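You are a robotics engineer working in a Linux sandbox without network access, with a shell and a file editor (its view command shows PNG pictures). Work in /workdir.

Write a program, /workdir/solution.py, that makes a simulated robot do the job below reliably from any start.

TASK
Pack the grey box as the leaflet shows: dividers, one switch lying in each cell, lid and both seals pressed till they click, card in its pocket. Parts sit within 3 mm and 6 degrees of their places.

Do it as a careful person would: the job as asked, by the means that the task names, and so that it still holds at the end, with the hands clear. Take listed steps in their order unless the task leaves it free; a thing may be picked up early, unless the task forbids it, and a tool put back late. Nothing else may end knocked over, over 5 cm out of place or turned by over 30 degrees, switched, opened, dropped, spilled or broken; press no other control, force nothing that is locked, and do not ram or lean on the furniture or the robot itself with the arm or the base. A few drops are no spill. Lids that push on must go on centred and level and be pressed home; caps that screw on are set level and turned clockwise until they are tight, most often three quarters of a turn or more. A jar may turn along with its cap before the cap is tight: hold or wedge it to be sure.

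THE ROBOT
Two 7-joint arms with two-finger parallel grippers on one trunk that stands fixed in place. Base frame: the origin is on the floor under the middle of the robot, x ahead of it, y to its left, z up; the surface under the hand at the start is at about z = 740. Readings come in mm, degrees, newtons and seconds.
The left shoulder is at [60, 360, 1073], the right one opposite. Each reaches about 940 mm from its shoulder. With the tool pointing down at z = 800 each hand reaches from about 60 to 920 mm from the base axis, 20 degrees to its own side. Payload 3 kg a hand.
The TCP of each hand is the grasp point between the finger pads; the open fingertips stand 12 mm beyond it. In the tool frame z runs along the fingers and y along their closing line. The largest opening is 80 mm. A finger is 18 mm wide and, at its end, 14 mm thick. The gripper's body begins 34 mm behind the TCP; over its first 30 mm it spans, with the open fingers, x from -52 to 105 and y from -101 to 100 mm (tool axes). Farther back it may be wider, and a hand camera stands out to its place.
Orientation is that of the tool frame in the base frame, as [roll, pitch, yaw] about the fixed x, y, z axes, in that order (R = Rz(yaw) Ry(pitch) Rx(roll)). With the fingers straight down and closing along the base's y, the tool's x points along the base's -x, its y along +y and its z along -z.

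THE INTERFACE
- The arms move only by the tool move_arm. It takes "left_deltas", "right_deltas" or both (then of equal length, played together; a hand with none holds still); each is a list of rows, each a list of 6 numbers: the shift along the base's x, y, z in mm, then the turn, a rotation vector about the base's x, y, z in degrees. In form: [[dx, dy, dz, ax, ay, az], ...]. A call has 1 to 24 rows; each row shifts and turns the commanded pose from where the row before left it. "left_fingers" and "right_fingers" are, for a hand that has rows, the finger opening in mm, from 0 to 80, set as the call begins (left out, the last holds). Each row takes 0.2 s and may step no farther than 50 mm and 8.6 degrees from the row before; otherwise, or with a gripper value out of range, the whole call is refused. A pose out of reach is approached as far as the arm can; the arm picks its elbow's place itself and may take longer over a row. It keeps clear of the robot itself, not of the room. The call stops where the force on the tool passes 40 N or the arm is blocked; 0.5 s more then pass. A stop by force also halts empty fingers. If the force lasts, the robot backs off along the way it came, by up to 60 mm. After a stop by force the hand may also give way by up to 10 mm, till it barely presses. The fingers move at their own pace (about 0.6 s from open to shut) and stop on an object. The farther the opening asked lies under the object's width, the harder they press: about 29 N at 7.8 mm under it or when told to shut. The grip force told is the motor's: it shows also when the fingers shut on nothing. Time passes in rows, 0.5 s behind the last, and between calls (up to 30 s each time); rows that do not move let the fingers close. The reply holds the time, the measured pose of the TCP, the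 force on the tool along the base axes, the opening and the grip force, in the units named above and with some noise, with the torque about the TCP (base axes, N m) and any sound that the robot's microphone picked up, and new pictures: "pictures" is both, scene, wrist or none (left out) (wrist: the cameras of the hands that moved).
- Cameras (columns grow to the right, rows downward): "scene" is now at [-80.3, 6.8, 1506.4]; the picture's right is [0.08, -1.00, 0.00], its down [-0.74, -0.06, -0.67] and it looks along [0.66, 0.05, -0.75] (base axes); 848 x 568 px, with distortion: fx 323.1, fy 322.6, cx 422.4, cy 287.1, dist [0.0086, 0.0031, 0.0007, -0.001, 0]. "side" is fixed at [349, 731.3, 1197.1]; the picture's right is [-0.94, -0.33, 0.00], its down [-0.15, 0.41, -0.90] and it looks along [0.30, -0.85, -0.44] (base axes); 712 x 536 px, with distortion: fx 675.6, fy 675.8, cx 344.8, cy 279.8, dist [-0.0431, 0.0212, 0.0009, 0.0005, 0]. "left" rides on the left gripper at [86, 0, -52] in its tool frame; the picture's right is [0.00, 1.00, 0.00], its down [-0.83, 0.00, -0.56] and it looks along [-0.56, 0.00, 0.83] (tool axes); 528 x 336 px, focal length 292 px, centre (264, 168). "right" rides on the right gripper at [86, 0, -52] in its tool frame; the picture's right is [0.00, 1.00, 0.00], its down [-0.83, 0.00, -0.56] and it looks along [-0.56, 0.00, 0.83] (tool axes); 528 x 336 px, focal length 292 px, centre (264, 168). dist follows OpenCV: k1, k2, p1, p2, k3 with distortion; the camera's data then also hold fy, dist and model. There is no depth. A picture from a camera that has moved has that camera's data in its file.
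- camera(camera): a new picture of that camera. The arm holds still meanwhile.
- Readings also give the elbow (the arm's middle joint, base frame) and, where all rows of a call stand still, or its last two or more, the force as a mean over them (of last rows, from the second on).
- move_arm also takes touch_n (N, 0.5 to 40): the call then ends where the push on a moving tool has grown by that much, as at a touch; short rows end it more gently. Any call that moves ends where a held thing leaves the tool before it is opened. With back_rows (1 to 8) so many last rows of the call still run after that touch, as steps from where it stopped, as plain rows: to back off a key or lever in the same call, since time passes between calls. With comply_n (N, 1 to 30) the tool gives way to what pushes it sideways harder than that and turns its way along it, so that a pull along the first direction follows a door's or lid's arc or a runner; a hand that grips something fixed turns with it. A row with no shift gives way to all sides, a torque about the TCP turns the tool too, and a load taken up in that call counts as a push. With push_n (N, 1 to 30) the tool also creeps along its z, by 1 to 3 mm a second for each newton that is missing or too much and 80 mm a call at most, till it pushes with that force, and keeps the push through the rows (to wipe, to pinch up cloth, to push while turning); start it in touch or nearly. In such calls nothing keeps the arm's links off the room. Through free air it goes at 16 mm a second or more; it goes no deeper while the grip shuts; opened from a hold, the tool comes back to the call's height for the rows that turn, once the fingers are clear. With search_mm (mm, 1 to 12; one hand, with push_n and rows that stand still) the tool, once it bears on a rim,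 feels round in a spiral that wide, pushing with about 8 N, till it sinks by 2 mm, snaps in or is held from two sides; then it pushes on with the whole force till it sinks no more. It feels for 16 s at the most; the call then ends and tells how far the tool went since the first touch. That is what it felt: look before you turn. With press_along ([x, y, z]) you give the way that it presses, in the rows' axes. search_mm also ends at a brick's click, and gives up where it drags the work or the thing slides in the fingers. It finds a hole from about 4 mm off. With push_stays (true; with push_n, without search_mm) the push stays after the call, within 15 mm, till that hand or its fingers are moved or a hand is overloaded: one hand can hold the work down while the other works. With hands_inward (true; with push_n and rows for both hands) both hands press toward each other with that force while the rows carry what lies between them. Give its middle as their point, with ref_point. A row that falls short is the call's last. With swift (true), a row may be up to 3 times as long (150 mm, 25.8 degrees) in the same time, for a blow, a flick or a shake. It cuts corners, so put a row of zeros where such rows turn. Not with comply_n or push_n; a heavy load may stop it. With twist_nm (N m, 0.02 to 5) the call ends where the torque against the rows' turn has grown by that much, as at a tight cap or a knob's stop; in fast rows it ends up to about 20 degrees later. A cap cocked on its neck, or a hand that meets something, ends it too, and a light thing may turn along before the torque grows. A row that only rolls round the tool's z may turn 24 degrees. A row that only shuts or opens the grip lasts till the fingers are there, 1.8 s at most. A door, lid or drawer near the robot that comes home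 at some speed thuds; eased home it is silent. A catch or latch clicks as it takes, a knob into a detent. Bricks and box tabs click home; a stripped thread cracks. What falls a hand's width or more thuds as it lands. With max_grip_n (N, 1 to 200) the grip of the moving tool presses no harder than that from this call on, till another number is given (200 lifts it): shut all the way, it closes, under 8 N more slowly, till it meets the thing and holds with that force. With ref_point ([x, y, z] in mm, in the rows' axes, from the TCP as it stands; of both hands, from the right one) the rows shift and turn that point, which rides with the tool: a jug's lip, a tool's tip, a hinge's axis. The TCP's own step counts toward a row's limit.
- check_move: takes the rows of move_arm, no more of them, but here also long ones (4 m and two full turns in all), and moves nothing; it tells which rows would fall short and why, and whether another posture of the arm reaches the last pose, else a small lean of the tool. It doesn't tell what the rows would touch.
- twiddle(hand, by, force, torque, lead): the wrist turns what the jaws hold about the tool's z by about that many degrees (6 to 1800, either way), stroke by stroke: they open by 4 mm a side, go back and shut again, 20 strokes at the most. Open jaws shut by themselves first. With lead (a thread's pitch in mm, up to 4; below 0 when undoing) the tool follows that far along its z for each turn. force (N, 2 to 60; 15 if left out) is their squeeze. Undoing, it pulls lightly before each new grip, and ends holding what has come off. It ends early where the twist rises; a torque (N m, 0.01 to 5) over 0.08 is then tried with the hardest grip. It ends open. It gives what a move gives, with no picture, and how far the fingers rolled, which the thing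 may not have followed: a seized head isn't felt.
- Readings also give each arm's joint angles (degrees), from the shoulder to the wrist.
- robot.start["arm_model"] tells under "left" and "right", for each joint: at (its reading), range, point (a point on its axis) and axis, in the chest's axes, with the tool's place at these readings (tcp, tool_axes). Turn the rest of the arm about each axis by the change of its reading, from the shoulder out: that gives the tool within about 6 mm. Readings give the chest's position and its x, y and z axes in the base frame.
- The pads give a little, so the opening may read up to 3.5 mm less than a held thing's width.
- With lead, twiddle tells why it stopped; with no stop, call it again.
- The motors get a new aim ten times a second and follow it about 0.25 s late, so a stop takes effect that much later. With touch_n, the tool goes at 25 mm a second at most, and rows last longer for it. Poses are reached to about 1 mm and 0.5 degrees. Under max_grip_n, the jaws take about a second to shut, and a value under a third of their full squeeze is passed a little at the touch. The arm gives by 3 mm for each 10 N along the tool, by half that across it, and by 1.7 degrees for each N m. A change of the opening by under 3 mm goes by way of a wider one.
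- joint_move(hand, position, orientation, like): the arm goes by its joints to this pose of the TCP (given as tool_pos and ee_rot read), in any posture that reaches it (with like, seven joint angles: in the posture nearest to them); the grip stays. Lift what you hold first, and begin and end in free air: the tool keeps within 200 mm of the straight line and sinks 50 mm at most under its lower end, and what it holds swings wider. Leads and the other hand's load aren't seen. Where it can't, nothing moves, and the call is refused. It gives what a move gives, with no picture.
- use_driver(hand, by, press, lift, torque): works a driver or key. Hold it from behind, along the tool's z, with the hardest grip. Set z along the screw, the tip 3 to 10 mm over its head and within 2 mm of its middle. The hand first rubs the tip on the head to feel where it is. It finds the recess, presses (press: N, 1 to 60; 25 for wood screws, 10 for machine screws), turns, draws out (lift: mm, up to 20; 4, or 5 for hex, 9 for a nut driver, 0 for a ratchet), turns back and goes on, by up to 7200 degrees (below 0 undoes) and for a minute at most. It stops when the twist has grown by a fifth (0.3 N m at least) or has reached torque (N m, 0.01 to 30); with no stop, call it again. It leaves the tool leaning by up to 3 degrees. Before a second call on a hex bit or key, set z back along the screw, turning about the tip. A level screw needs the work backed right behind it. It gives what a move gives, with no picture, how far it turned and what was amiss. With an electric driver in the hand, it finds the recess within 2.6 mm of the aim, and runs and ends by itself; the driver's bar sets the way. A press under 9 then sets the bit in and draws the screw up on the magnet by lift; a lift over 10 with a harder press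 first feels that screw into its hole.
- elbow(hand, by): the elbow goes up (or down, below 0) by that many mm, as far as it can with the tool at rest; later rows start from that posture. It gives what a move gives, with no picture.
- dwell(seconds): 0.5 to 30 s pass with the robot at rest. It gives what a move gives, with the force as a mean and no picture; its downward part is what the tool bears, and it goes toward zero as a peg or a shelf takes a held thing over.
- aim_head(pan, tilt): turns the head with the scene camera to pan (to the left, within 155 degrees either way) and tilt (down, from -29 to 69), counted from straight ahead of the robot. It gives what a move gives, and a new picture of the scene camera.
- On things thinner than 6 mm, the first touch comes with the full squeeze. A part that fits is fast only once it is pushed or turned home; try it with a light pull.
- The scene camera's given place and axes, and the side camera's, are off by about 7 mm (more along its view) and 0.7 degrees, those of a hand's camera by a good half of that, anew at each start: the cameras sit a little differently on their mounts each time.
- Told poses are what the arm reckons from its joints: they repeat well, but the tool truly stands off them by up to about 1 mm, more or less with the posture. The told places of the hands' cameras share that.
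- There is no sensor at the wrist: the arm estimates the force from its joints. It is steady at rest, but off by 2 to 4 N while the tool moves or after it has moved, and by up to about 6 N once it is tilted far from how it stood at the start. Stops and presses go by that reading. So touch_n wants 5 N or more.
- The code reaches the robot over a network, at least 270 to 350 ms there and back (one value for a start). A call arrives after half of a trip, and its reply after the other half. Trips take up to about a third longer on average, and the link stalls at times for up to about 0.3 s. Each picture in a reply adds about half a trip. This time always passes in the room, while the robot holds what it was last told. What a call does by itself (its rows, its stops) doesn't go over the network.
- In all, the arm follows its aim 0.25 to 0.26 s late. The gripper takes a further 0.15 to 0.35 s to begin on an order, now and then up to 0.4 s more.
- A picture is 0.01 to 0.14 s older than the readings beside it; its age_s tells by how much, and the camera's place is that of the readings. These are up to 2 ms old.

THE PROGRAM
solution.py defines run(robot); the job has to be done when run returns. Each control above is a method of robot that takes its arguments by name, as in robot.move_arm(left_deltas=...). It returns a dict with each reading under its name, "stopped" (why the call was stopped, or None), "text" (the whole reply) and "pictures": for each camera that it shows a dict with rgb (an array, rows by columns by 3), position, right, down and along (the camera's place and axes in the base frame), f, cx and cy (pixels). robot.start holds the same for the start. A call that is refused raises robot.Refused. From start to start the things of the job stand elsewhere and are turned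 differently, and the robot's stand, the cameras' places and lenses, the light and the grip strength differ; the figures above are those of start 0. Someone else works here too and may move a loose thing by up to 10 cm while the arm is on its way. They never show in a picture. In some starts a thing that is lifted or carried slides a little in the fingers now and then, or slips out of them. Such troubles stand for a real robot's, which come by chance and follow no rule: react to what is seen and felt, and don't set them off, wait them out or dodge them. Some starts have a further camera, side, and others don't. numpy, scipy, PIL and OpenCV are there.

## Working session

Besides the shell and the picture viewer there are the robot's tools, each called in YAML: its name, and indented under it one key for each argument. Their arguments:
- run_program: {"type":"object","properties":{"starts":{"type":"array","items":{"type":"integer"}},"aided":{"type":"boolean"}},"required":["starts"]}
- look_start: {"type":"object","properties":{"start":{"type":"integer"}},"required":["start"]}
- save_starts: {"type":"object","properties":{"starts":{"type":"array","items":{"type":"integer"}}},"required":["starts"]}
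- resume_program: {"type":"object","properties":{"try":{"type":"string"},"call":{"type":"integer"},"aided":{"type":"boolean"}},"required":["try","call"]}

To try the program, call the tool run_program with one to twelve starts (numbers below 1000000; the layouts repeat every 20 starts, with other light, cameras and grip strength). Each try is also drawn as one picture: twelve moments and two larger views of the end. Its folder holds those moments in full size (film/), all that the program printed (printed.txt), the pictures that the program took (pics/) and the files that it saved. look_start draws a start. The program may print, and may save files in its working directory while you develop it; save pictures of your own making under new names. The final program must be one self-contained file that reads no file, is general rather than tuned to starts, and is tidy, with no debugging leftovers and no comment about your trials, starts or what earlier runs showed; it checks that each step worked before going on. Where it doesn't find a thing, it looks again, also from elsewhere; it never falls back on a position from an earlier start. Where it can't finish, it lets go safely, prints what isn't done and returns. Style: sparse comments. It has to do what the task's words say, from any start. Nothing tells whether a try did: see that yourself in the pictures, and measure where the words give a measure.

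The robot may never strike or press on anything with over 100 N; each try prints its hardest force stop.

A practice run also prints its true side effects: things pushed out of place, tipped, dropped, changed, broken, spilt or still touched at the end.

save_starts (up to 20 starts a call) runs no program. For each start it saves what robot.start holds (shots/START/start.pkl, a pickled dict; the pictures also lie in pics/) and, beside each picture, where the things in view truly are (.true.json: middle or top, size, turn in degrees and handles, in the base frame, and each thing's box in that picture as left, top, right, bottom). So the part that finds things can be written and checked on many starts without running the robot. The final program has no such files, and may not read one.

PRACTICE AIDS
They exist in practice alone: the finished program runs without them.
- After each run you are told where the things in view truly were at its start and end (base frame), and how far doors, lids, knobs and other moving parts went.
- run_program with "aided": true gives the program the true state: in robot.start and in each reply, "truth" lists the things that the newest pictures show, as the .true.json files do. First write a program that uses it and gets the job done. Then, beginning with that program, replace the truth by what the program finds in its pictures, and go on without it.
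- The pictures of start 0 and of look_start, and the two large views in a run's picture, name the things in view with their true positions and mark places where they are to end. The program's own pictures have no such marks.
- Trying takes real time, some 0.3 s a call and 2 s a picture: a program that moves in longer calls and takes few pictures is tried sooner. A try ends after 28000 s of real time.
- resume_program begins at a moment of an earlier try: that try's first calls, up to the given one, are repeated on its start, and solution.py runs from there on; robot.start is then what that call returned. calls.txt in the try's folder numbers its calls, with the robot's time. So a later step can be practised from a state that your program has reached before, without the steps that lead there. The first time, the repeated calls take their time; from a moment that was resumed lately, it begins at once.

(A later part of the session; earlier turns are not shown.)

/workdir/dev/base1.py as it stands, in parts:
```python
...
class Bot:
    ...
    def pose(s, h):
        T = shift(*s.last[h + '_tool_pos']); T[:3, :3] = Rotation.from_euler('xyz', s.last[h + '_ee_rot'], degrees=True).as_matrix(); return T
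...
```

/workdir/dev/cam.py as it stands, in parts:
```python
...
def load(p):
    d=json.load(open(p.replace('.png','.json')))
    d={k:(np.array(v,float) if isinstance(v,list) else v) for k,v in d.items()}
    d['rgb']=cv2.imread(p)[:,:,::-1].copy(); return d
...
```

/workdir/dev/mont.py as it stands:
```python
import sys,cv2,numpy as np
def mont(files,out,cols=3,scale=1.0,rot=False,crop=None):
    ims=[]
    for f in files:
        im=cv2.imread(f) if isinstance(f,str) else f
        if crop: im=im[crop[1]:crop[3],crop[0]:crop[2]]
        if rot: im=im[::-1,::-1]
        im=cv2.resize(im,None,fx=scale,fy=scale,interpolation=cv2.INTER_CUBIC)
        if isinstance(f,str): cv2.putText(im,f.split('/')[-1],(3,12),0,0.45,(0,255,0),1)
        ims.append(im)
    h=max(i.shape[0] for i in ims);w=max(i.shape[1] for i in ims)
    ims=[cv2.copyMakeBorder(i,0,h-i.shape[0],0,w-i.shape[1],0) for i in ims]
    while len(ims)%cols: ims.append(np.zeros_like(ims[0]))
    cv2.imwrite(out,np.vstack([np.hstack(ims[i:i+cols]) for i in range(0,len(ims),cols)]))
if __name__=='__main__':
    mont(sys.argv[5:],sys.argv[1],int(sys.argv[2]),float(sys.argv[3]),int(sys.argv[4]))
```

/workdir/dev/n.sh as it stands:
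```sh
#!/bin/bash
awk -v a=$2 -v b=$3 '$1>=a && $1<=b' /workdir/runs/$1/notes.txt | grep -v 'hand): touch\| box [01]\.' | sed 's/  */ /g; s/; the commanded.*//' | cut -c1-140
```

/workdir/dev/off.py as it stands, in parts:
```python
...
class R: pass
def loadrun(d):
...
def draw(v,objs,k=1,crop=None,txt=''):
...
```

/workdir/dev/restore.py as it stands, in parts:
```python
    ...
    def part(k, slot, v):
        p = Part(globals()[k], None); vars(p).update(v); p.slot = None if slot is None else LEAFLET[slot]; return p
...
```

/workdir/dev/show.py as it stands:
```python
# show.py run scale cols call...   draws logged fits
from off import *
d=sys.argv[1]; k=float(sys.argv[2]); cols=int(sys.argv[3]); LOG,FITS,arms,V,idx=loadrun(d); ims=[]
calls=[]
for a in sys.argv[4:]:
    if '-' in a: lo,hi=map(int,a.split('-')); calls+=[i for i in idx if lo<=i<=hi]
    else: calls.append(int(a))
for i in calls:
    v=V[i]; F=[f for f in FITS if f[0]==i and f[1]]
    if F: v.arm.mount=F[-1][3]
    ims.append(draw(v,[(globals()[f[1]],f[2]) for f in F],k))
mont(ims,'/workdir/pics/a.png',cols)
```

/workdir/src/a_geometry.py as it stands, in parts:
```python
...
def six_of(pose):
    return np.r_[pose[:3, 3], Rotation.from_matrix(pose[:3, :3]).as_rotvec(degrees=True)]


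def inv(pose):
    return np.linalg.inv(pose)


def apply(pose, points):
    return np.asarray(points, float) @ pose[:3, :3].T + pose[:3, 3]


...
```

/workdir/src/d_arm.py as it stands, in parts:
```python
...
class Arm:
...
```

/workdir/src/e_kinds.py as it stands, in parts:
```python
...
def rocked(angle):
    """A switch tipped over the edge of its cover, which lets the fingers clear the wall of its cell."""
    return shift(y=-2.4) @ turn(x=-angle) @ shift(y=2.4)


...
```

```bash
cd /workdir/dev && python3 -c "
import json;t=json.load(open('/workdir/shots/0/pics/000_scene.true.json'));print(t.keys());print([x for x in t['things'] if 'finished' in x['name']][0])"; cat > kick.py <<'E'
from off import *
rows=[]
for p in sorted(sum([glob.glob(f'/workdir/runs/{a}*') for a in sys.argv[1:]],[])):
    LOG,FITS=pickle.load(open(p+'/log.pkl','rb')); S=pickle.load(open(p+'/states.pkl','rb'))[0]
    for n in open(p+'/notes.txt'):
        if 'DONE switch' not in n: continue
        i=int(n.split()[0]); r=i-4  # state before release
        s=S[r-1]; k=[j for j,l in enumerate(s['loads']) if l is not None][0]; part=s['parts'][s['loads'][k]][2]
        R_=R(); R_.start=LOG[r][2]; a=Arm(R_,('left','right')[k])
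        at=six_of(inv(s['box'])@a.pose@inv(part['grasp'])@inv(rocked(6)))
        F=[f for f in FITS if f[0]==i]; B=[f[2] for f in F if f[1]=='BOX'][0]; W=[f[2] for f in F if f[1]=='SWITCH'][0]
        fin=six_of(inv(B)@W); mv=six_of(inv(s['box'])@B)
        c=np.array([round(at[0]/64.33)*64.33,np.sign(at[1])*28.25])
        R_.start=LOG[r+1][2]; a2=Arm(R_,a.side); R_.start=LOG[r+2][2]; a3=Arm(R_,a.side)
        d2=apply(inv(s['box']),a2.pose[:3,3])-apply(inv(s['box']),a.pose[:3,3]); d3=apply(inv(s['box']),a3.pose[:3,3])-apply(inv(s['box']),a.pose[:3,3])
        rows.append([int(p.split('start')[1]),k,np.sign(c[1]),*(at[:2]-c),at[2]-4,at[5],mv[1]+np.radians(mv[5])*c[0],*(fin[:2]-c),fin[5],d2[1],d3[1],a2.opening])
rows=np.array(rows); np.set_printoptions(precision=1)
print('start arm row | at x y z yaw | boxmove | final x y yaw | hand dy rel, up | open'); print(rows[np.argsort(rows[:,4])])
print(rows.mean(0),rows.std(0))
E
python3 kick.py 031
```

```text
dict_keys(['time_s', 'things'])
{'name': 'finished switch', 'centre': [596.0, 233.0, 751.0], 'size': [49.0, 43.0, 22.0], 'yaw': 8.0, 'tilt': 0, 'foot_top_z': [740.0, 762.0], 'box': [360, 278, 375, 292]}
start arm row | at x y z yaw | boxmove | final x y yaw | hand dy rel, up | open
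[[ 9.   0.   1.  -0.5 -2.1  0.5 -0.1 -1.8 -0.6 -0.8 -0.2  0.   2.4 10. ]
 [14.   0.   1.  -0.2 -0.8  0.1 -0.1 -1.3 -0.5  0.   0.1  0.4  1.6  9.9]
 [15.   0.   1.   0.7 -0.7 -0.3 -0.2 -1.4 -0.4 -0.2 -1.1  0.2  1.8 10.1]
 [10.   0.  -1.  -0.3 -0.7  0.  -0.  -2.6 -0.7  1.   2.8  0.1  1.2 10.3]
 [12.   0.   1.   0.3 -0.7 -0.1 -0.  -0.5 -1.1 -0.2  0.3 -0.   2.4 10.1]
 [ 9.   1.  -1.   0.3 -0.7  0.2  0.7 -2.8 -0.1  0.9  1.7 -0.1  1.3 10. ]
 [15.   0.  -1.  -0.2 -0.7  0.4 -0.1 -3.5 -1.   1.3 -0.1 -0.1  2.2 10.1]
 [ 9.   0.   1.   0.3 -0.6  0.1 -0.3 -1.4 -0.6  1.3  1.8  0.   2.3 10. ]
 [11.   0.   1.   0.3 -0.6  0.9  0.1 -0.1  0.4 -0.3 -0.1  0.   1.4 10.3]
 [14.   0.   1.  -0.3 -0.6 -0.   0.2 -1.3 -0.1 -0.1  1.9 -0.3  1.2  9.9]
 [12.   0.  -1.  -0.  -0.6  0.1  0.4 -0.1 -0.4 -0.9 -0.1  0.   2.1 10.1]
 [15.   0.   1.   0.2 -0.5 -0.1 -0.3  0.   0.3 -0.5 -1.1  0.   2.1 10.1]
 [13.   0.   1.  -0.2 -0.5  0.7 -0.3 -0.8 -0.2  0.4  1.4  0.   1.5 10. ]
 [11.   0.  -1.   0.3 -0.5  0.4 -0.4 -2.6  0.9  1.   1.6 -0.1  1.5 10.3]
 [14.   0.   1.   0.7 -0.4 -0.1  0.1 -1.4  0.1  1.2  1.7  0.5  2.1  9.9]
 [14.   0.  -1.   0.  -0.4  0.3  0.1 -3.  -0.   1.6 -0.4  0.   1.6  9.9]
 [13.   0.  -1.   0.7 -0.4 -0.   0.1 -1.6  0.6  0.6  1.2 -0.1  2.3 10. ]
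 [15.   0.  -1.  -0.3 -0.4  0.5  0.  -2.  -0.5  1.   2.1  0.   1.1 10.1]
 [ 9.   0.  -1.  -0.9 -0.4  0.5 -1.  -2.6 -0.5  1.7 -2.5  0.2  1.8 10. ]
 [10.   0.   1.  -0.3 -0.4  0.3 -0.1 -0.3 -0.9 -0.5  0.1 -0.   1.6 10.3]
 [10.   0.   1.  -0.4 -0.4 -0.3  0.  -0.6 -1.   0.2  1.   0.1  1.5 10.3]
 [11.   0.   1.   0.2 -0.3  0.5 -0.1 -1.4 -0.   0.5 -0.2 -0.2  1.5 10.3]
 [13.   0.  -1.  -0.4 -0.3  0.2 -0.  -1.8 -0.8  1.   3.2  0.   1.6 10. ]
 [ 9.   0.  -1.  -0.  -0.3  0.7 -0.3 -2.5  0.2  0.8  0.7 -0.3  2.1 10. ]
 [15.   0.   1.   0.2 -0.3  0.2 -0.4 -0.1 -0.4 -0.6 -0.8  0.   1.7 10.1]
 [10.   0.   1.   0.1 -0.2  0.1 -0.1 -0.2  0.2  0.1  0.4 -0.1  1.4 10.4]
 [13.   0.   1.  -0.3 -0.2  0.  -0.  -0.2 -0.4  0.9  1.2 -0.1  1.5 10. ]
 [14.   0.   1.  -0.1 -0.2  0.   0.  -0.2  0.  -0.1  1.1 -0.1  1.7  9.9]
 [10.   0.  -1.  -0.3 -0.2  0.5 -0.  -2.5 -0.1  1.2  0.5 -0.1  1.9 10.4]
 [14.   0.  -1.   0.6 -0.2  0.4  0.2 -2.4  0.   2.5  4.9  0.   1.4  9.9]
 [12.   0.   1.  -0.4 -0.2  0.5 -0.1  0.   0.   0.2  1.3  0.   1.5 10.1]
 [10.   0.   1.  -0.  -0.2  0.3 -0.  -0.3 -0.3  0.2  0.5  0.   0.8 10.3]
 [13.   0.   1.  -0.6 -0.2  0.5 -0.4 -0.2 -1.  -0.1  1.  -0.2  1.4 10. ]
 [12.   0.   1.  -0.1 -0.1 -0.4 -0.1 -1.6 -1.   0.2 -0.  -0.2  1.8 10.1]
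 [14.   0.  -1.   0.1 -0.1  0.5 -0.1 -2.3  0.1  1.4  1.4 -0.3  1.4  9.9]
 [10.   0.  -1.   0.2 -0.1 -0.   0.2 -1.9 -0.4  2.2  2.  -0.   1.8 10.3]
 [13.   0.  -1.   0.2 -0.1  0.1 -0.4  0.3  0.4  0.2  1.4 -0.1  1.2 10. ]
 [14.   0.  -1.   0.1 -0.1  0.7 -0.2  0.  -0.  -0.4  0.8 -0.2  1.7  9.9]
 [13.   0.   1.   0.1 -0.1  0.1 -0.3 -0.5 -0.2  0.6  1.3  0.   1.9 10. ]
 [13.   0.  -1.   0.1 -0.1  0.2  0.2 -1.9 -0.1  1.3  2.6 -0.1  0.8 10. ]
 [12.   0.  -1.  -0.1 -0.   0.1  0.  -1.9 -0.4  0.9  0.  -0.2  1.8 10.1]
 [13.   0.   1.   0.1 -0.  -0.1  0.1 -0.5  0.1  0.2  0.9 -0.1  1.1 10. ]
 [10.   0.  -1.  -0.  -0.   0.2 -0.1 -1.8  0.2  0.9  1.   0.1  1.4 10.4]
 [14.   0.  -1.  -0.1  0.   0.4  0.2 -2.2 -0.2  0.9  1.5 -0.1  1.5  9.9]
 [13.   0.  -1.   0.   0.  -0.5 -0.1 -2.4  0.   1.5  0.6 -0.1  1.5 10. ]
 [ 9.   1.   1.   0.1  0.   0.4  0.2 -0.3  0.5  0.1  0.9 -0.8  0.6 10. ]
 [14.   0.   1.   0.5  0.1  0.2  0.  -0.6  0.1  0.6  1.7 -0.1  1.2  9.9]
 [10.   0.   1.   0.4  0.1 -0.  -0.2  0.  -0.1 -0.2 -0.  -0.1  2.  10.3]
 [ 9.   0.   1.   0.3  0.1 -0.3 -0.7 -0.3 -0.3  0.3 -1.5  0.   1.9 10. ]
 [13.   0.   1.  -0.1  0.1  0.1  0.1 -0.1 -0.7 -0.1  1.2 -0.1  1.8 10. ]
 [17.   0.   1.  -0.3  0.1  0.3  0.  -0.1 -0.5  0.7  0.1  0.   1.2 10.1]
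 [ 9.   0.  -1.  -0.   0.2 -0.  -0.3 -2.1 -0.2  1.2  0.3 -0.3  1.7 10. ]
 [11.   0.  -1.   0.1  0.2  0.5 -0.2 -3.5  0.5  2.6  0.1  0.3  1.8 10.3]
 [14.   0.   1.  -0.4  0.2 -0.1  0.2  0.  -0.3  0.6  2.6 -0.5  1.1  9.9]
 [12.   1.  -1.   0.2  0.2  0.  -0.1 -1.8  0.8  1.2  3.  -0.1  0.8 10.1]
 [13.   0.  -1.  -0.3  0.3  1.3 -0.5 -1.1  0.5  2.2  2.  -0.2  1.   9.5]
 [15.   0.  -1.   0.1  0.5  0.1 -0.2 -1.6 -0.6  0.4  1.  -0.4  1.3 10.1]
 [11.   0.  -1.   0.2  0.5  0.4 -0.4 -2.4 -0.1  1.2  1.1 -0.2  1.  10.3]
 [11.   0.   1.  -0.1  0.6 -0.  -0.1 -0.2 -0.3  0.7  0.7  0.   0.8 10.3]]
[12.2  0.1  0.1  0.  -0.2  0.2 -0.1 -1.3 -0.2  0.6  0.9 -0.1  1.6 10.1] [2.  0.2 1.  0.3 0.4 0.3 0.3 1.  0.5 0.8 1.2 0.2 0.4 0.2]
```

```bash
cd /workdir/dev && cat > t.py <<'E'
from off import *
LOG,FITS,arms,V,idx=loadrun('031_start11'); ims=[]
for i in (189,190,191): ims.append(draw(V[i],[]))
for i in (189,190,191):
    p=V[i].paints; ims.append(np.uint8(255*np.dstack([p['blue']*.4,p['white'],p['black']])))
mont(ims,'/workdir/pics/a.png',3)
E
python3 t.py; cd ..; dev/n.sh 031_start17 60 160 | cut -c1-170 | grep -v -E 'wide|held' | head -64
```

```text
60 track long divider 0.98 389 [ 1.21 0.04 -0.35 -0.11 0.27 0.01]
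64 grip 2.30 [ 1. 0.2 -1. ]
66 MOVE pack 1.22 right [0. 0. 4. 0. 0. 0.]
74 feel True [ 0.05 1.39 26.03 -0.54 0.04 -0.08] [ 0.6 1. -0.9]
74 gap 23.03
83 feel True [-0.08 0.68 26.29 -0.34 0.02 0.1 ] [ 1.9 2. -0.8]
83 gap 23.29
92 feel True [ 0.23 0.7 26.61 -0.46 0. -0.11] [ 0.4 1.2 -0.2]
92 gap 23.61
101 feel True [ 1.03 0.97 26.56 -0.42 -0.09 -0.17] [1.3 2.1 1.1]
101 gap 23.56
110 feel True [ 0.72 0.83 26.84 -0.45 -0.26 -0.4 ] [1.3 1.5 1.7]
110 gap 23.84
119 feel True [-0.06 0.64 26.62 -0.4 0.06 0.2 ] [ 1. 2.8 -0.1]
119 gap 23.62
120 TROUBLE a long divider does not go in
121 MOVE set down 6.14 right [ 500. -245. 740. -0. -0. -179.98]
124 feel True [0.11 0.31 4.08 0.17 0.06 0.23] [ 2.7 0.1 -2.9]
125 press 12 [ 485.5 -244.8 773.1] [-1.7 2.3 5.2] False
130 locate [(0.94, 0.78, 1404), (0.38, 0.38, 430), (0.31, 0.3, 463), (0.25, 0.23, 484)]
130 located long divider 0.94 [ 522.81 -245.09 771.62 0.04 -179.79 -1.08]
130 PLAN long divider hand over 35.16 right [ 522.81 -245.09 -1.08] [513.7 -7.91 -24.73] hold 3 180.00 15.00
132 track long divider 0.71 492 [-0.3 0.22 -0.2 0.22 -0.03 -0.05]
136 grip 2.30 [1.7 0.5 0.7]
138 MOVE hand over 32.33 right [513.7 -7.91 897.61 -21.32 -79.41 -24.69]
140 !! {'left hand out of reach, approached as far as the arm can': "row 3 (row 3: the arm would meet the robot's body; short by 12.0 mm and
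141 !! {'left hand out of reach, approached as far as the arm can': "row 1 (row 1: the arm would meet the robot's body; short by 39.0 mm and
142 !! {'left hand out of reach, approached as far as the arm can': "row 1 (row 1: the arm would meet the robot's body; short by 5.0 mm and 
143 !! {'left hand out of reach, approached as far as the arm can': "row 1 (row 1: the arm would meet the robot's body; short by 5.0 mm and 
144 !! {'left hand out of reach, approached as far as the arm can': "row 1 (row 1: the arm would meet the robot's body; short by 5.0 mm and 
145 !! {'left hand out of reach, approached as far as the arm can': "row 1 (row 1: the arm would meet the robot's body; short by 5.0 mm and 
146 !! {'left hand out of reach, approached as far as the arm can': "row 1 (row 1: the arm would meet the robot's body; short by 5.0 mm and 
147 !! {'left hand out of reach, approached as far as the arm can': "row 1 (row 1: the arm would meet the robot's body; short by 5.0 mm and 
148 !! {'left hand out of reach, approached as far as the arm can': "row 1 (row 1: the arm would meet the robot's body; short by 5.0 mm and 
149 !! {'left hand out of reach, approached as far as the arm can': "row 1 (row 1: the arm would meet the robot's body; short by 5.0 mm and 
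150 grip 0.00 [ 1.9 -0.2 -0.6]
152 TROUBLE the fingers missed a long divider
154 MOVE set down 52.48 right [ 461.32 -237.09 833.33 100.59 -27.11 117.93]
```

View /workdir/pics/a.png

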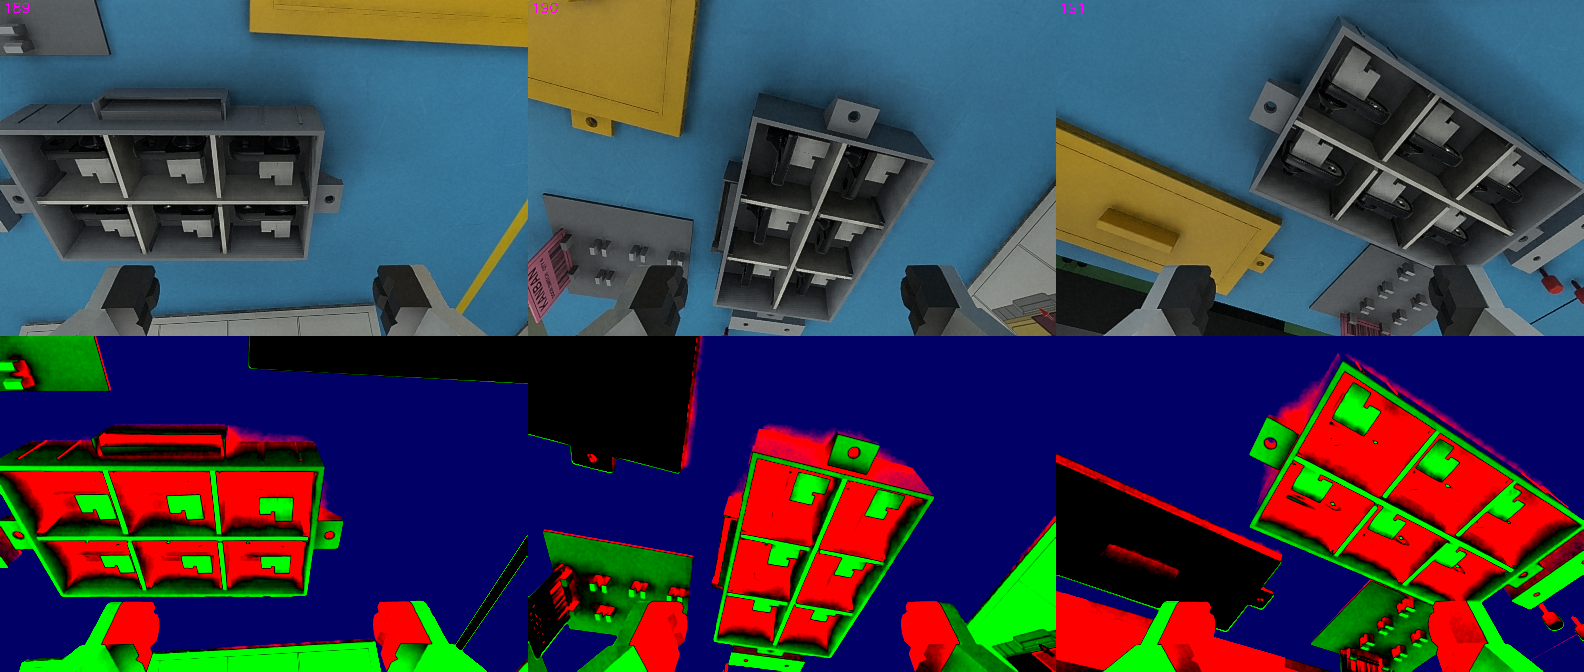

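```bash
cd /workdir; grep -E '^(67|76|122|139|140|141|142) ' runs/031_start17/notes.txt | cut -c1-330; grep -E 'PLAN|MOVE|TROUBLE|DONE|located|ADMIT' runs/031_start17/notes.txt | awk '$1>150' | cut -c1-150 | head -40; cd dev; python3 - <<'E'
import pickle
L=pickle.load(open('/workdir/runs/031_start17/log.pkl','rb'))[0]
for i in (58,65,67,70,74,76,83,119,122,124,125,126,127,130,139,145,150):
    n,k,o=L[i]
    if n=='move_arm': print(i,o['right_tool_pos'],[(t['name'][:2],t['centre'],t['yaw'],t['tilt']) for t in o['truth'] if any(w in t['name'] for w in(('grey ret','divider') if i<80 else ('long div',)))])
print(L[145][2]['left_tool_pos'],L[145][2]['left_ee_rot'],L[145][2]['right_ee_rot'])
E
```

```text
67 held long divider 0.99 193 [ 0.01 -0.22  0.01 -0.16 -0.28 -0.26] 2.30
67 box 0.95 290 [-0.27 -2.65  0.51 -0.07 -0.    0.07]
76 held long divider 0.78 200 [-0.52 -0.15 -0.2  -0.28  2.21 -0.12] 2.30
76 box 0.93 292 [ 0.1   0.54  0.17 -0.04  0.    0.03]
122 held long divider 0.62 207 [-0.17  0.02 -0.11  0.29  0.66 -0.02] 2.30
139 held long divider 0.72 81 [-0.39 -0.23 -0.1  -0.15  0.33 -0.1 ] 2.30
140    !!  {'left hand out of reach, approached as far as the arm can': "row 3 (row 3: the arm would meet the robot's body; short by 12.0 mm and 3.0 degrees)"}
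141    !!  {'left hand out of reach, approached as far as the arm can': "row 1 (row 1: the arm would meet the robot's body; short by 39.0 mm and 7.0 degrees)"}
142    !!  {'left hand out of reach, approached as far as the arm can': "row 1 (row 1: the arm would meet the robot's body; short by 5.0 mm and 1.0 degrees)"}
152 TROUBLE the fingers missed a long divider
154 MOVE set down 52.48 right [ 461.32 -237.09  833.33  100.59  -27.11  117.93]
170 PLAN long divider pack 2.12 right [ 578.51 -313.5   146.97] [0. 0. 0.] hold 3 180.00 1.00
178 MOVE pack 1.20 right [0. 0. 4. 0. 0. 0.]
191 DONE long divider
191 ADMIT long divider [0.11 0.4  0.14 0.05 0.   0.09]
191 PLAN switch pack 2.66 left [ 660.5   116.44 -156.43] [-64.33  28.25   0.  ] hold 7.40 0.00 0.00
201 MOVE set down 5.74 left [ 625.    130.    740.     -0.     -0.   -150.01]
207 PLAN switch pack 2.59 left [ 625.46  130.57 -149.92] [-64.33  28.25   0.  ] hold 7.40 0.00 0.00
208 PLAN switch pack 3.98 left [ 625.46  130.57 -149.92] [-64.33  28.25   0.  ] hold 7.40 0.00 10.00
216 MOVE pack 2.08 left [-64.33  28.25   4.     0.     0.     0.  ]
225 DONE switch
225 ADMIT switch [-0.48  0.67 -0.33 -0.17  0.02  0.12]
225 PLAN switch pack 4.86 left [678.74 191.77   0.52] [ 0.   28.25  0.  ] hold 7.40 0.00 0.00
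226 PLAN switch pack 5.07 left [678.74 191.77   0.52] [ 0.   28.25  0.  ] hold 7.40 0.00 10.00
227 PLAN switch pack 6.86 left [678.74 191.77   0.52] [ 0.   28.25  0.  ] hold 7.40 0.00 0.00
228 PLAN switch pack 7.07 left [678.74 191.77   0.52] [ 0.   28.25  0.  ] hold 7.40 0.00 10.00
229 PLAN switch pack 7.79 left [678.74 191.77   0.52] [ 0.   28.25  0.  ] hold 7.40 0.00 10.00
230 PLAN switch pack 7.84 left [678.74 191.77   0.52] [ 0.   28.25  0.  ] hold 7.40 0.00 0.00
231 PLAN switch set down 9.09 left [678.74 191.77   0.52] [ 675.    180.   -150.17] hold 7.40 0.00 0.00
240 MOVE set down 7.94 left [ 675.    180.    740.     -0.     -0.   -150.17]
246 PLAN switch pack 4.82 left [ 675.28  180.61 -150.4 ] [ 0.   28.25  0.  ] hold 7.40 0.00 0.00
247 PLAN switch pack 5.09 left [ 675.28  180.61 -150.4 ] [ 0.   28.25  0.  ] hold 7.40 0.00 10.00
248 PLAN switch pack 6.82 left [ 675.28  180.61 -150.4 ] [ 0.   28.25  0.  ] hold 7.40 0.00 0.00
249 PLAN switch pack 7.09 left [ 675.28  180.61 -150.4 ] [ 0.   28.25  0.  ] hold 7.40 0.00 10.00
250 PLAN switch pack 7.81 left [ 675.28  180.61 -150.4 ] [ 0.   28.25  0.  ] hold 7.40 0.00 0.00
251 PLAN switch pack 7.84 left [ 675.28  180.61 -150.4 ] [ 0.   28.25  0.  ] hold 7.40 0.00 10.00
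252 PLAN switch set down 9.01 left [ 675.28  180.61 -150.4 ] [ 675.    180.   -150.17] hold 7.40 0.00 0.00
261 MOVE set down 7.91 left [ 675.    180.    740.     -0.     -0.   -150.17]
267 PLAN switch pack 4.83 left [ 675.08  180.3  -150.23] [ 0.   28.25  0.  ] hold 7.40 0.00 0.00
268 PLAN switch pack 5.08 left [ 675.08  180.3  -150.23] [ 0.   28.25  0.  ] hold 7.40 0.00 10.00
269 PLAN switch pack 6.83 left [ 675.08  180.3  -150.23] [ 0.   28.25  0.  ] hold 7.40 0.00 0.00
270 PLAN switch pack 7.08 left [ 675.08  180.3  -150.23] [ 0.   28.25  0.  ] hold 7.40 0.00 10.00
271 PLAN switch pack 7.82 left [ 675.08  180.3  -150.23] [ 0.   28.25  0.  ] hold 7.40 0.00 0.00
272 PLAN switch pack 7.83 left [ 675.08  180.3  -150.23] [ 0.   28.25  0.  ] hold 7.40 0.00 10.00
273 PLAN switch set down 9.03 left [ 675.08  180.3  -150.23] [ 675.    180.   -150.17] hold 7.40 0.00 0.00
282 MOVE set down 7.92 left [ 675.    180.    740.     -0.     -0.   -150.17]
288 PLAN switch pack 4.83 left [ 674.51  180.68 -150.33] [ 0.   28.25  0.  ] hold 7.40 0.00 0.00
289 PLAN switch pack 5.08 left [ 674.51  180.68 -150.33] [ 0.   28.25  0.  ] hold 7.40 0.00 10.00
290 PLAN switch pack 6.83 left [ 674.51  180.68 -150.33] [ 0.   28.25  0.  ] hold 7.40 0.00 0.00
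58 [654.0, -13.9, 863.4] [('gr', [665.0, -46.0, 760.0], -90.0, 0), ('sh', [672.0, -77.0, 760.0], 180.0, 0), ('sh', [671.0, -13.0, 760.0], 180.0, 0), ('lo', [553.0, -148.0, 759.0], -90.0, 0)]
65 [552.3, -159.8, 793.2] [('gr', [665.0, -46.0, 760.0], -90.0, 0), ('sh', [672.0, -77.0, 760.0], 180.0, 0), ('sh', [671.0, -13.0, 760.0], 180.0, 0), ('lo', [553.0, -147.0, 779.0], -90.0, 0)]
67 [670.5, -57.3, 821.0] [('gr', [665.0, -46.0, 760.0], -90.0, 0), ('sh', [672.0, -77.0, 760.0], 180.0, 0), ('sh', [671.0, -13.0, 760.0], 180.0, 0), ('lo', [671.0, -45.0, 807.0], -90.0, 0)]
70 [670.3, -60.1, 808.7] [('gr', [665.0, -46.0, 760.0], -90.0, 0), ('sh', [672.0, -77.0, 760.0], 180.0, 0), ('sh', [671.0, -13.0, 760.0], 180.0, 0), ('lo', [671.0, -48.0, 795.0], -90.0, 1)]
74 [670.3, -59.4, 796.9] [('gr', [665.0, -46.0, 760.0], -90.0, 0), ('sh', [671.0, -77.0, 760.0], 180.0, 0), ('sh', [671.0, -13.0, 760.0], 180.0, 1), ('lo', [671.0, -49.0, 782.0], -90.0, 9)]
76 [669.3, -62.0, 821.8] [('gr', [665.0, -46.0, 760.0], -90.0, 0), ('sh', [671.0, -77.0, 760.0], 180.0, 0), ('sh', [671.0, -14.0, 760.0], 180.0, 0), ('lo', [670.0, -51.0, 807.0], -90.0, 9)]
83 [670.1, -60.3, 797.1] [('lo', [671.0, -50.0, 782.0], -90.0, 9)]
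119 [670.2, -58.3, 796.7] [('lo', [671.0, -47.0, 782.0], -90.0, 9)]
122 [485.5, -245.1, 824.1] [('lo', [498.0, -245.0, 809.0], 180.0, 8)]
124 [485.1, -244.4, 783.4] [('lo', [497.0, -245.0, 768.0], 180.0, 8)]
125 [485.5, -244.8, 773.1] [('lo', [499.0, -245.0, 759.0], 180.0, 2)]
126 [485.7, -244.8, 773.1] [('lo', [498.0, -245.0, 756.0], 180.0, 0)]
127 [478.4, -243.5, 815.1] [('lo', [498.0, -245.0, 756.0], 180.0, 0)]
130 [517.4, -254.7, 878.0] [('lo', [498.0, -245.0, 756.0], 180.0, 0)]
139 [521.1, -12.4, 976.5] [('lo', [504.0, -2.0, 926.0], -30.0, 98)]
145 [521.3, -12.4, 976.2] [('lo', [504.0, -2.0, 925.0], -30.0, 98)]
150 [521.3, -12.4, 976.2] [('lo', [504.0, -2.0, 925.0], -30.0, 98)]
[359.2, 381.8, 993.1] [-172.1, 18.4, 174.0] [-179.5, -83.6, 149.7]
```

```bash
cd /workdir; grep -E 'check' runs/031_start17/notes.txt | head -4 | cut -c1-300; grep -c check runs/031_*/notes.txt; grep -E 'mount|marks' runs/031_start17/notes.txt | cut -c1-250; grep -E '^(3[0-9]|4[0-9]|5[0-9]|18[0-9]|191) ' runs/031_start17/notes.txt | grep -E 'box|PLAN|gap|feel' | cut -c1-140; cd dev; python3 - <<'E'
import pickle
L=pickle.load(open('/workdir/runs/031_start17/log.pkl','rb'))[0]
for i in (0,30,136,139,145,153,160,191,216,225):
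    n,k,o=L[i]
    if 'left_elbow' in o: print(i,'L',o['left_tool_pos'],o['left_joint angles'],o['left_elbow'],'\n    R',o['right_tool_pos'],o['right_joint angles'],o['right_elbow'])
print(L[0][2]['arm_model']['left'])
E
```

```text
200    check row 3 (row 3: joint 1, 2 at its end (1 is at the shoulder); short by 21.0 mm and 0.0 degrees; another posture of the arm reaches the last pose)
208    check row 5 (row 5: joint 1, 2 at its end (1 is at the shoulder); short by 20.0 mm and 0.0 degrees; another posture of the arm reaches the last pose)
226    check row 6, 7 (row 6: joint 1 at its end (1 is at the shoulder); short by 64.0 mm and 23.0 degrees; another posture of the arm reaches the last pose)
227    check row 6, 7 (row 6: joint 1 at its end (1 is at the shoulder); short by 27.0 mm and 10.0 degrees; another posture of the arm reaches the last pose)
runs/031_start10/notes.txt:0
runs/031_start11/notes.txt:0
runs/031_start12/notes.txt:0
runs/031_start13/notes.txt:1
runs/031_start14/notes.txt:0
runs/031_start15/notes.txt:0
runs/031_start17/notes.txt:170
runs/031_start9/notes.txt:7
5 marks [(0.87, array([0.03, 0.07, 0.04])), (0.88, array([-0.04,  0.04,  0.08])), (0.91, array([-0.  ,  0.  ,  0.13]))]
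5 mount [ 2.27 -2.5   2.37 -0.01  0.41  0.02] [669.45 -45.69 739.95   0.     0.   -89.96]
12 marks [(0.9, array([ 0.16, -0.18, -1.16])), (0.91, array([-0.12, -0.32, -1.26])), (0.97, array([-0.18,  0.06, -0.45]))]
12 mount [ 3.78 -3.36  7.65  0.16  0.15  0.03] [670.51 -46.21 741.18  -0.    -0.   -90.19]
32    feel True [ 0.47  0.02  3.17  0.08 -0.11 -0.02] [ 0.2  0.9 -0.9]
32    gap 0.17
37 box 0.92 820 [ 0.47 -0.09  0.12  0.09  0.11  0.13]
37 PLAN short divider pack 2.99 right [ 483.13 -147.94  -89.87] [-32.17   0.   -90.  ] hold 3 180.00 0.00
46 box 0.90 584 [ 0.45 -0.05 -0.75  0.07  0.05 -0.06]
53    feel True [-0.02  0.66  3.55 -0.19 -0.08 -0.04] [1.  1.1 0.8]
53    gap 0.55
58 box 0.92 783 [ 0.29  0.9   0.24  0.03  0.04 -0.18]
58 PLAN long divider pack 2.11 right [ 551.13 -147.78  -89.87] [0. 0. 0.] hold 3 180.00 0.00
186    gap -1.82
191 box 0.87 508 [-0.2   0.27 -0.04 -0.06  0.02  0.02]
191 PLAN switch pack 2.66 left [ 660.5   116.44 -156.43] [-64.33  28.25   0.  ] hold 7.40 0.00 0.00
0 L [641.5, 199.0, 1075.6] [10.3, 9.3, 5.5, 105.9, -1.0, 64.7, 16.2] [188.8, 329.0, 1372.1] 
    R [589.6, -238.7, 998.5] [7.9, 4.1, 5.0, 124.8, -0.5, 51.2, 13.2] [162.0, -337.8, 1382.1]
30 L [360.0, 479.9, 1009.9] [-9.7, -37.8, -12.6, 162.7, -9.5, 54.8, -14.4] [-70.7, 356.3, 1372.0] 
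    R [654.2, -78.4, 804.4] [46.6, 43.3, -23.1, 100.4, 24.0, 41.5, 10.9] [271.3, -185.0, 1250.8]
136 L [360.1, 479.7, 1009.8] [-9.7, -37.8, -12.6, 162.7, -9.4, 54.8, -14.4] [-70.7, 356.3, 1372.0] 
    R [444.2, -245.0, 768.3] [13.8, 23.8, 12.5, 157.4, 35.8, -17.9, -11.1] [251.2, -295.0, 1330.0]
139 L [360.0, 479.9, 1009.9] [-9.8, -37.8, -12.6, 162.7, -9.4, 54.8, -14.4] [-70.7, 356.3, 1372.0] 
    R [521.1, -12.4, 976.5] [41.7, 51.1, -33.9, 80.9, 73.5, 131.3, 35.0] [306.1, -202.0, 1217.9]
145 L [359.2, 381.8, 993.1] [37.1, -79.9, -62.1, 173.9, -62.1, 62.8, 24.6] [-139.0, 602.0, 1167.1] 
    R [521.3, -12.4, 976.2] [41.6, 51.1, -33.9, 80.9, 73.5, 131.3, 35.0] [306.1, -202.0, 1217.9]
153 L [360.2, 480.1, 1009.6] [40.9, -68.5, -58.8, 157.8, -53.3, 81.2, 21.5] [-104.1, 596.0, 1228.0] 
    R [521.1, -12.4, 976.3] [41.6, 51.1, -33.9, 80.9, 73.4, 131.3, 35.0] [305.9, -202.0, 1217.9]
160 L [360.4, 480.1, 1009.4] [40.7, -68.5, -58.7, 157.9, -53.5, 81.0, 21.5] [-105.0, 595.0, 1228.9] 
    R [453.4, -233.3, 910.1] [74.4, 9.5, -29.9, 158.1, -102.6, 75.1, -12.2] [133.1, -253.1, 1372.9]
191 L [360.4, 480.1, 1009.4] [40.5, -68.1, -58.5, 158.0, -53.3, 80.7, 21.3] [-105.1, 593.9, 1231.0] 
    R [670.1, -59.2, 863.1] [51.6, 41.5, -29.8, 95.8, 26.8, 49.2, -79.6] [255.9, -179.1, 1262.0]
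225 L [693.1, 4.4, 859.0] [158.6, -80.9, -102.2, 82.7, -73.6, 70.5, -32.3] [381.9, 400.0, 1106.0] 
    R [360.6, -479.3, 1009.1] [18.8, -46.9, -41.3, 160.8, -32.9, 62.5, 4.2] [-101.0, -472.0, 1334.1]
{'at': [10.3, 9.33, 5.5, 105.94, -1.02, 64.7, 16.16], 'range': [[-164.0, 164.0], [-99.0, 99.0], [-164.0, 164.0], [6.0, 174.0], [-164.0, 164.0], [-33.0, 179.0], [-209.0, 119.0]], 'point': [[60.0, 360.0, 0.0], [60.0, 360.0, 0.0], [110.4, 350.8, 311.8], [188.7, 328.6, 298.5], [556.5, 223.5, 209.5], [556.5, 223.5, 209.5], [641.2, 199.0, 102.6]], 'axis': [[0.0, 0.0, -1.0], [0.1788, 0.9839, 0.0], [-0.1594, 0.029, -0.9868], [0.2711, 0.9624, -0.0155], [-0.8689, 0.2517, 0.4262], [0.2785, 0.9604, 0.0006], [-0.0015, -0.0002, 1.0]], 'slides': [False, False, False, False, False, False, False], 'tcp': [641.3, 199.0, 2.6], 'tool_axes': [[-1.0, 0.0001, -0.0015], [0.0001, 1.0, 0.0002], [0.0015, 0.0002, -1.0]]}
```

```bash
cd /workdir; python3 dev/show.py 031_start17 1.5 2 67 179; grep check runs/031_start9/notes.txt runs/031_start13/notes.txt | cut -c1-220; dev/n.sh 031_start13 500 560 | grep -v -E 'wide|held|box' | cut -c1-130 | head -30
```

```text
runs/031_start9/notes.txt:116    check row 3, 4, 5 (row 3: the arm is stretched; short by 25.0 mm and 4.0 degrees; another posture of the arm reaches the last pose)
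runs/031_start9/notes.txt:117    check row 3, 4, 5 (row 3: the arm is stretched; short by 26.0 mm and 3.0 degrees; another posture of the arm reaches the last pose)
runs/031_start9/notes.txt:244    check row 3, 4 (row 3: joint 1, 7 at its end (1 is at the shoulder); short by 26.0 mm and 18.0 degrees; another posture of the arm reaches the last pose)
runs/031_start9/notes.txt:252    check row 7, 8 (row 7: joint 1, 7 at its end (1 is at the shoulder); short by 13.0 mm and 16.0 degrees; another posture of the arm reaches the last pose)
runs/031_start9/notes.txt:388    check row 1, 2, 3, 4 (row 1: joint 1 at its end (1 is at the shoulder); short by 116.0 mm and 27.0 degrees; another posture of the arm reaches the last pose)
runs/031_start9/notes.txt:389    check row 2, 3 (row 2: joint 1, 2 at its end (1 is at the shoulder); short by 36.0 mm and 0.0 degrees; another posture of the arm reaches the last pose)
runs/031_start9/notes.txt:390    check row 1, 2, 3, 4, 5 (row 1: joint 1 at its end (1 is at the shoulder); short by 181.0 mm and 40.0 degrees; another posture of the arm reaches the last pose)
runs/031_start13/notes.txt:198    check row 2, 3, 4, 5 (row 2: the arm is stretched; short by 24.0 mm and 12.0 degrees; another posture of the arm reaches the last pose)
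500 press 4 [691.6 166.3 803.2] [-1.9 -0.2 3.8] True
503 DONE seal
503 PLAN card pack 2.16 right [499.16 -48.46 -90.03] [ 0. -66.4 0. ] hold 1.50 180.00 0.00
506 track card 0.77 248 [-0.78 0.49 0.71 0.08 -0.01 -0.32]
510 grip 0.70 [0.7 0.4 3.3]
512 MOVE pack 1.28 right [ 0. -66.4 4. 0. 0. 0. ]
517 feel True [ 0.15 1. 4.37 -0.17 -0.2 0.74] [-0.8 -0.1 2.6]
517 gap 22.37
523 feel True [ 0.35 -0.09 5.07 -0.06 -0.09 0.76] [-0.6 1.5 2.9]
523 gap 23.07
529 feel True [ 0.01 0.6 4.96 -0.09 -0.05 0.67] [-1. 0.1 2.4]
529 gap 22.96
535 feel True [ 0.37 -0.22 5.06 0.2 -0.44 0.73] [0.2 0.4 2.3]
535 gap 23.06
541 feel True [ 0.18 0.31 5.04 0.2 -0.19 0.7 ] [-0.8 0.5 2.3]
541 gap 23.04
547 feel True [ 0.35 -0.64 5.14 0.11 -0.21 0.59] [-0.9 0.3 4. ]
547 gap 23.14
548 TROUBLE a card does not go in
549 MOVE set down 46.11 right [ 600.05 -145.09 740.07 0.17 -0.33 -176.61]
553 feel True [-0.35 0.49 2.73 -0.31 -0.11 0.64] [-1.8 -1. 2.5]
554 press 12 [ 599.1 -146.2 791.8] [-1.2 -0.6 11. ] True
559 locate [(1.4, 0.98, 1116), (1.39, 0.98, 1116), (1.39, 0.98, 1116), (1.38, 0.98, 1116)]
559 located card 1.40 [ 600.21 -148.92 741.05 90.04 3.72 4.08]
559 PLAN card hand over 57.60 left [ 600.21 -148.92 -124.51] [500. 18.14 165.38] hold 72 -90.00 0.00
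```

View /workdir/pics/a.png

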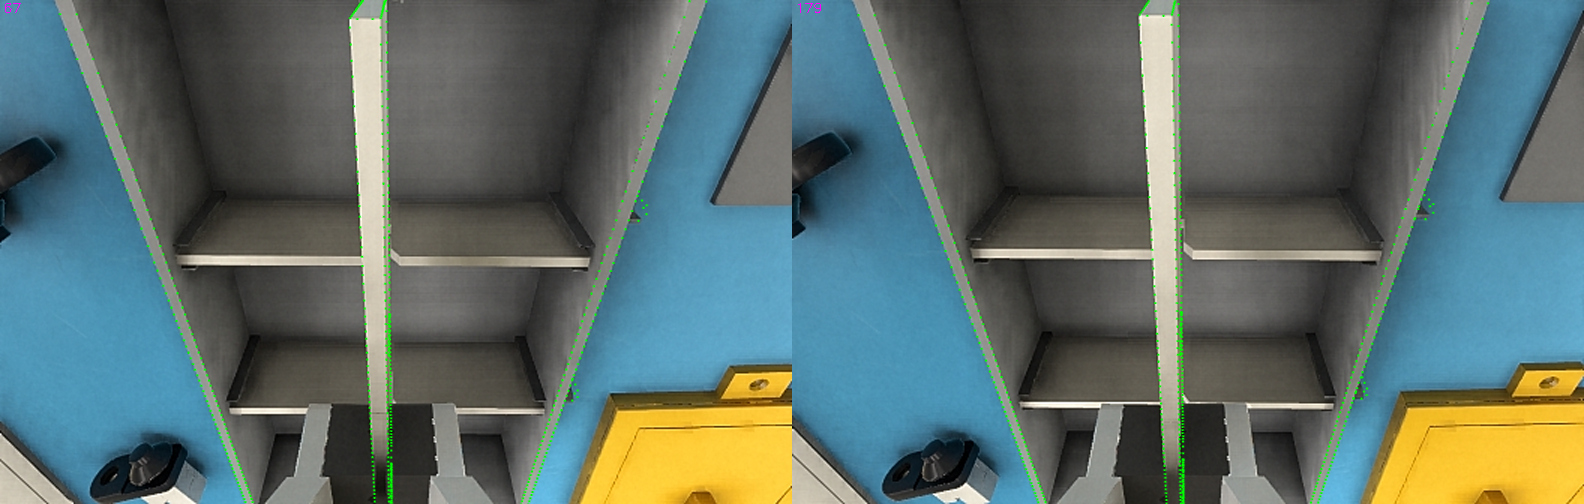

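```bash
cd /workdir; dev/n.sh 031_start13 559 610 | grep -v -E 'wide' | cut -c1-170 | head -40; grep -E '^51[39] ' runs/031_start13/notes.txt; cd dev; python3 - <<'E'
import pickle
L=pickle.load(open('/workdir/runs/031_start13/log.pkl','rb'))[0]
for i in (509,510,511,513,516,517,523,529,535,541,547):
    n,k,o=L[i]
    if n=='move_arm': print(i,o['right_tool_pos'],o['right_ee_rot'],[(t['name'][:2],t['centre'],t['yaw'],t['tilt'],t['foot_top_z'][0]) for t in o['truth'] if any(w in t['name'] for w in('grey ret','card'))])
L=pickle.load(open('/workdir/runs/031_start9/log.pkl','rb'))[0]
for i in (20,60,100,115,140,180,243,251,300,387):
    n,k,o=L[i]
    if 'left_elbow' in o: print(i,'L',o['left_tool_pos'],[round(x) for x in o['left_joint angles']],' R',o['right_tool_pos'],[round(x) for x in o['right_joint angles']])
E
```

```text
559 locate [(1.4, 0.98, 1116), (1.39, 0.98, 1116), (1.39, 0.98, 1116), (1.38, 0.98, 1116)]
559 located card 1.40 [ 600.21 -148.92 741.05 90.04 3.72 4.08]
559 PLAN card hand over 57.60 left [ 600.21 -148.92 -124.51] [500. 18.14 165.38] hold 72 -90.00 0.00
562 track card 0.89 320 [ 0.1 -0.03 0.35 -0.1 0.02 0.66]
566 feel True [ 0.11 -0.18 6.34 0.11 0.01 -0.43] [-1. 0. -0.4]
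567 grip 70.70 [-0.6 -0.3 -0.6]
569 MOVE hand over 25.34 left [ 500. 18.14 882.79 0.08 71.02 -165.29]
570 held card 0.70 273 [ 0.59 -0.14 0.29 0.27 -0.14 -0.16] 70.70
575 grip 0.70 [-1.6 -0.3 0.4]
579 MOVE pack 1.29 right [ 0. -66.4 4. 0. 0. 0. ]
580 held card 0.79 230 [ 0.08 -0.5 -0.03 0.44 0.22 -0.25] 0.70
585 feel True [ 0.59 -0.53 1.69 0.2 0.42 -0.14] [ 0.4 -0.4 3.9]
585 gap 1.69
589 DONE card
589 track card 0.69 238 [-1.56 2.28 -0.04 0.01 -0.11 0.47]
589 ADMIT card [-2.36 -1.38 -0.04 0.11 -0. 0.47]
589 PLAN card pack 2.27 left [632.02 54.73 -86.47] [ 0. -66.4 0. ] hold 1.50 0.00 0.00
592 track card 0.97 198 [ 3.91 -1.77 -0.83 0.17 -0.04 0.34]
596 grip 0.70 [-0.8 0. 2.3]
598 MOVE pack 1.14 left [ 0. -66.4 4. 0. 0. 0. ]
599 held card 0.94 230 [-0.03 -0.51 -0.07 -0.04 0.67 -0.32] 0.70
604 gap -0.11
608 DONE card
608 track card 1.00 200 [ 1.31 0.08 -0.01 -0.02 0.14 0.08]
608 ADMIT card [ 0.01 1.25 -0.01 -0.14 -0.01 0.08]
513 held card 0.63 156 [ 0.19  0.85 -0.    0.18  0.27  0.27] 0.70
513 box 0.65 326 [-0.64  0.78 -0.65 -0.04  0.02 -0.81]
519 held card 0.72 154 [-1.01 -0.32 -0.08 -0.1   0.68  0.  ] 0.70
519 box 0.74 316 [ 0.15 -0.24  0.1  -0.02  0.02 -0.02]
509 [498.9, -48.2, 794.9] [-179.8, 0.2, -89.7] [('gr', [694.0, 56.0, 760.0], -87.0, 0, 740.0), ('pi', [500.0, -48.0, 768.0], -90.0, 3, 743.0)]
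510 [499.7, -48.4, 795.0] [-179.6, 0.2, -89.7] [('gr', [694.0, 56.0, 760.0], -87.0, 0, 740.0), ('pi', [500.0, -48.0, 768.0], -90.0, 1, 743.0)]
511 [498.9, -48.5, 814.8] [-179.8, 0.2, -89.6] [('gr', [694.0, 56.0, 760.0], -87.0, 0, 740.0), ('pi', [499.0, -48.0, 788.0], -90.0, 0, 763.0)]
513 [636.0, 51.8, 841.7] [-179.2, 0.2, -85.2] [('gr', [694.0, 56.0, 760.0], -87.0, 0, 740.0), ('pi', [636.0, 52.0, 815.0], -85.0, 1, 790.0)]
516 [636.4, 54.1, 822.2] [-179.5, 0.3, -85.6] [('gr', [694.0, 56.0, 760.0], -87.0, 0, 740.0), ('pi', [636.0, 55.0, 795.0], -86.0, 0, 770.0)]
517 [636.2, 54.5, 817.8] [-179.6, 0.2, -85.5] [('gr', [694.0, 56.0, 760.0], -87.0, 0, 740.0), ('pi', [636.0, 55.0, 791.0], -86.0, 0, 766.0)]
523 [636.3, 52.1, 818.5] [-179.6, 1.0, -85.5] [('gr', [694.0, 56.0, 760.0], -87.0, 0, 740.0), ('pi', [636.0, 53.0, 791.0], -85.0, 1, 766.0)]
529 [636.6, 52.4, 818.0] [-179.6, 1.0, -85.5] [('gr', [694.0, 56.0, 760.0], -87.0, 0, 740.0), ('pi', [637.0, 53.0, 791.0], -85.0, 1, 766.0)]
535 [636.0, 53.1, 818.5] [-179.6, 1.5, -85.5] [('gr', [695.0, 56.0, 760.0], -87.0, 0, 740.0), ('pi', [636.0, 54.0, 792.0], -85.0, 1, 766.0)]
541 [635.8, 52.1, 818.2] [-179.6, 1.5, -85.5] [('gr', [695.0, 56.0, 760.0], -87.0, 0, 740.0), ('pi', [636.0, 53.0, 792.0], -85.0, 1, 766.0)]
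547 [636.4, 52.6, 818.4] [-179.6, 1.5, -85.5] [('gr', [695.0, 56.0, 760.0], -87.0, 0, 740.0), ('pi', [636.0, 54.0, 791.0], -85.0, 1, 766.0)]
20 L [360.1, 480.1, 1010.4] [-9, -38, -14, 163, -10, 55, -14]  R [568.6, -163.7, 788.4] [30, 29, -8, 127, 9, 25, -75]
60 L [360.1, 480.1, 1010.3] [-9, -38, -14, 163, -10, 55, -14]  R [602.5, -150.0, 842.7] [15, 26, 6, 120, -5, 34, -135]
100 L [736.2, 148.2, 809.0] [19, 44, -2, 96, -2, 30, 17]  R [360.2, -480.9, 1009.9] [-1, -39, -22, 162, -16, 56, -9]
115 L [360.4, 479.3, 1009.7] [-12, -38, -10, 163, -7, 54, -16]  R [360.2, -480.9, 1009.9] [-1, -39, -22, 162, -16, 56, -9]
180 L [685.7, -57.0, 783.4] [11, 64, 31, 70, -20, 52, -51]  R [359.7, -479.8, 1010.1] [35, -62, -55, 159, -49, 75, 17]
243 L [358.9, 480.5, 1010.1] [-22, -37, 0, 163, 0, 54, -23]  R [515.0, -20.2, 785.1] [156, -61, -118, 117, -72, 54, 48]
251 L [358.9, 480.5, 1010.1] [-22, -37, 0, 163, 0, 54, -23]  R [485.2, -13.7, 810.7] [149, -69, -107, 120, -79, 66, -98]
300 L [686.2, 9.1, 782.9] [12, 56, 20, 80, -6, 50, -64]  R [360.2, -480.8, 1010.1] [38, -65, -57, 158, -51, 78, 19]
387 L [359.6, 480.6, 1009.9] [-145, 61, 125, 159, -48, 74, 16]  R [727.9, -52.2, 878.2] [163, -74, -107, 74, -69, 78, -98]
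```

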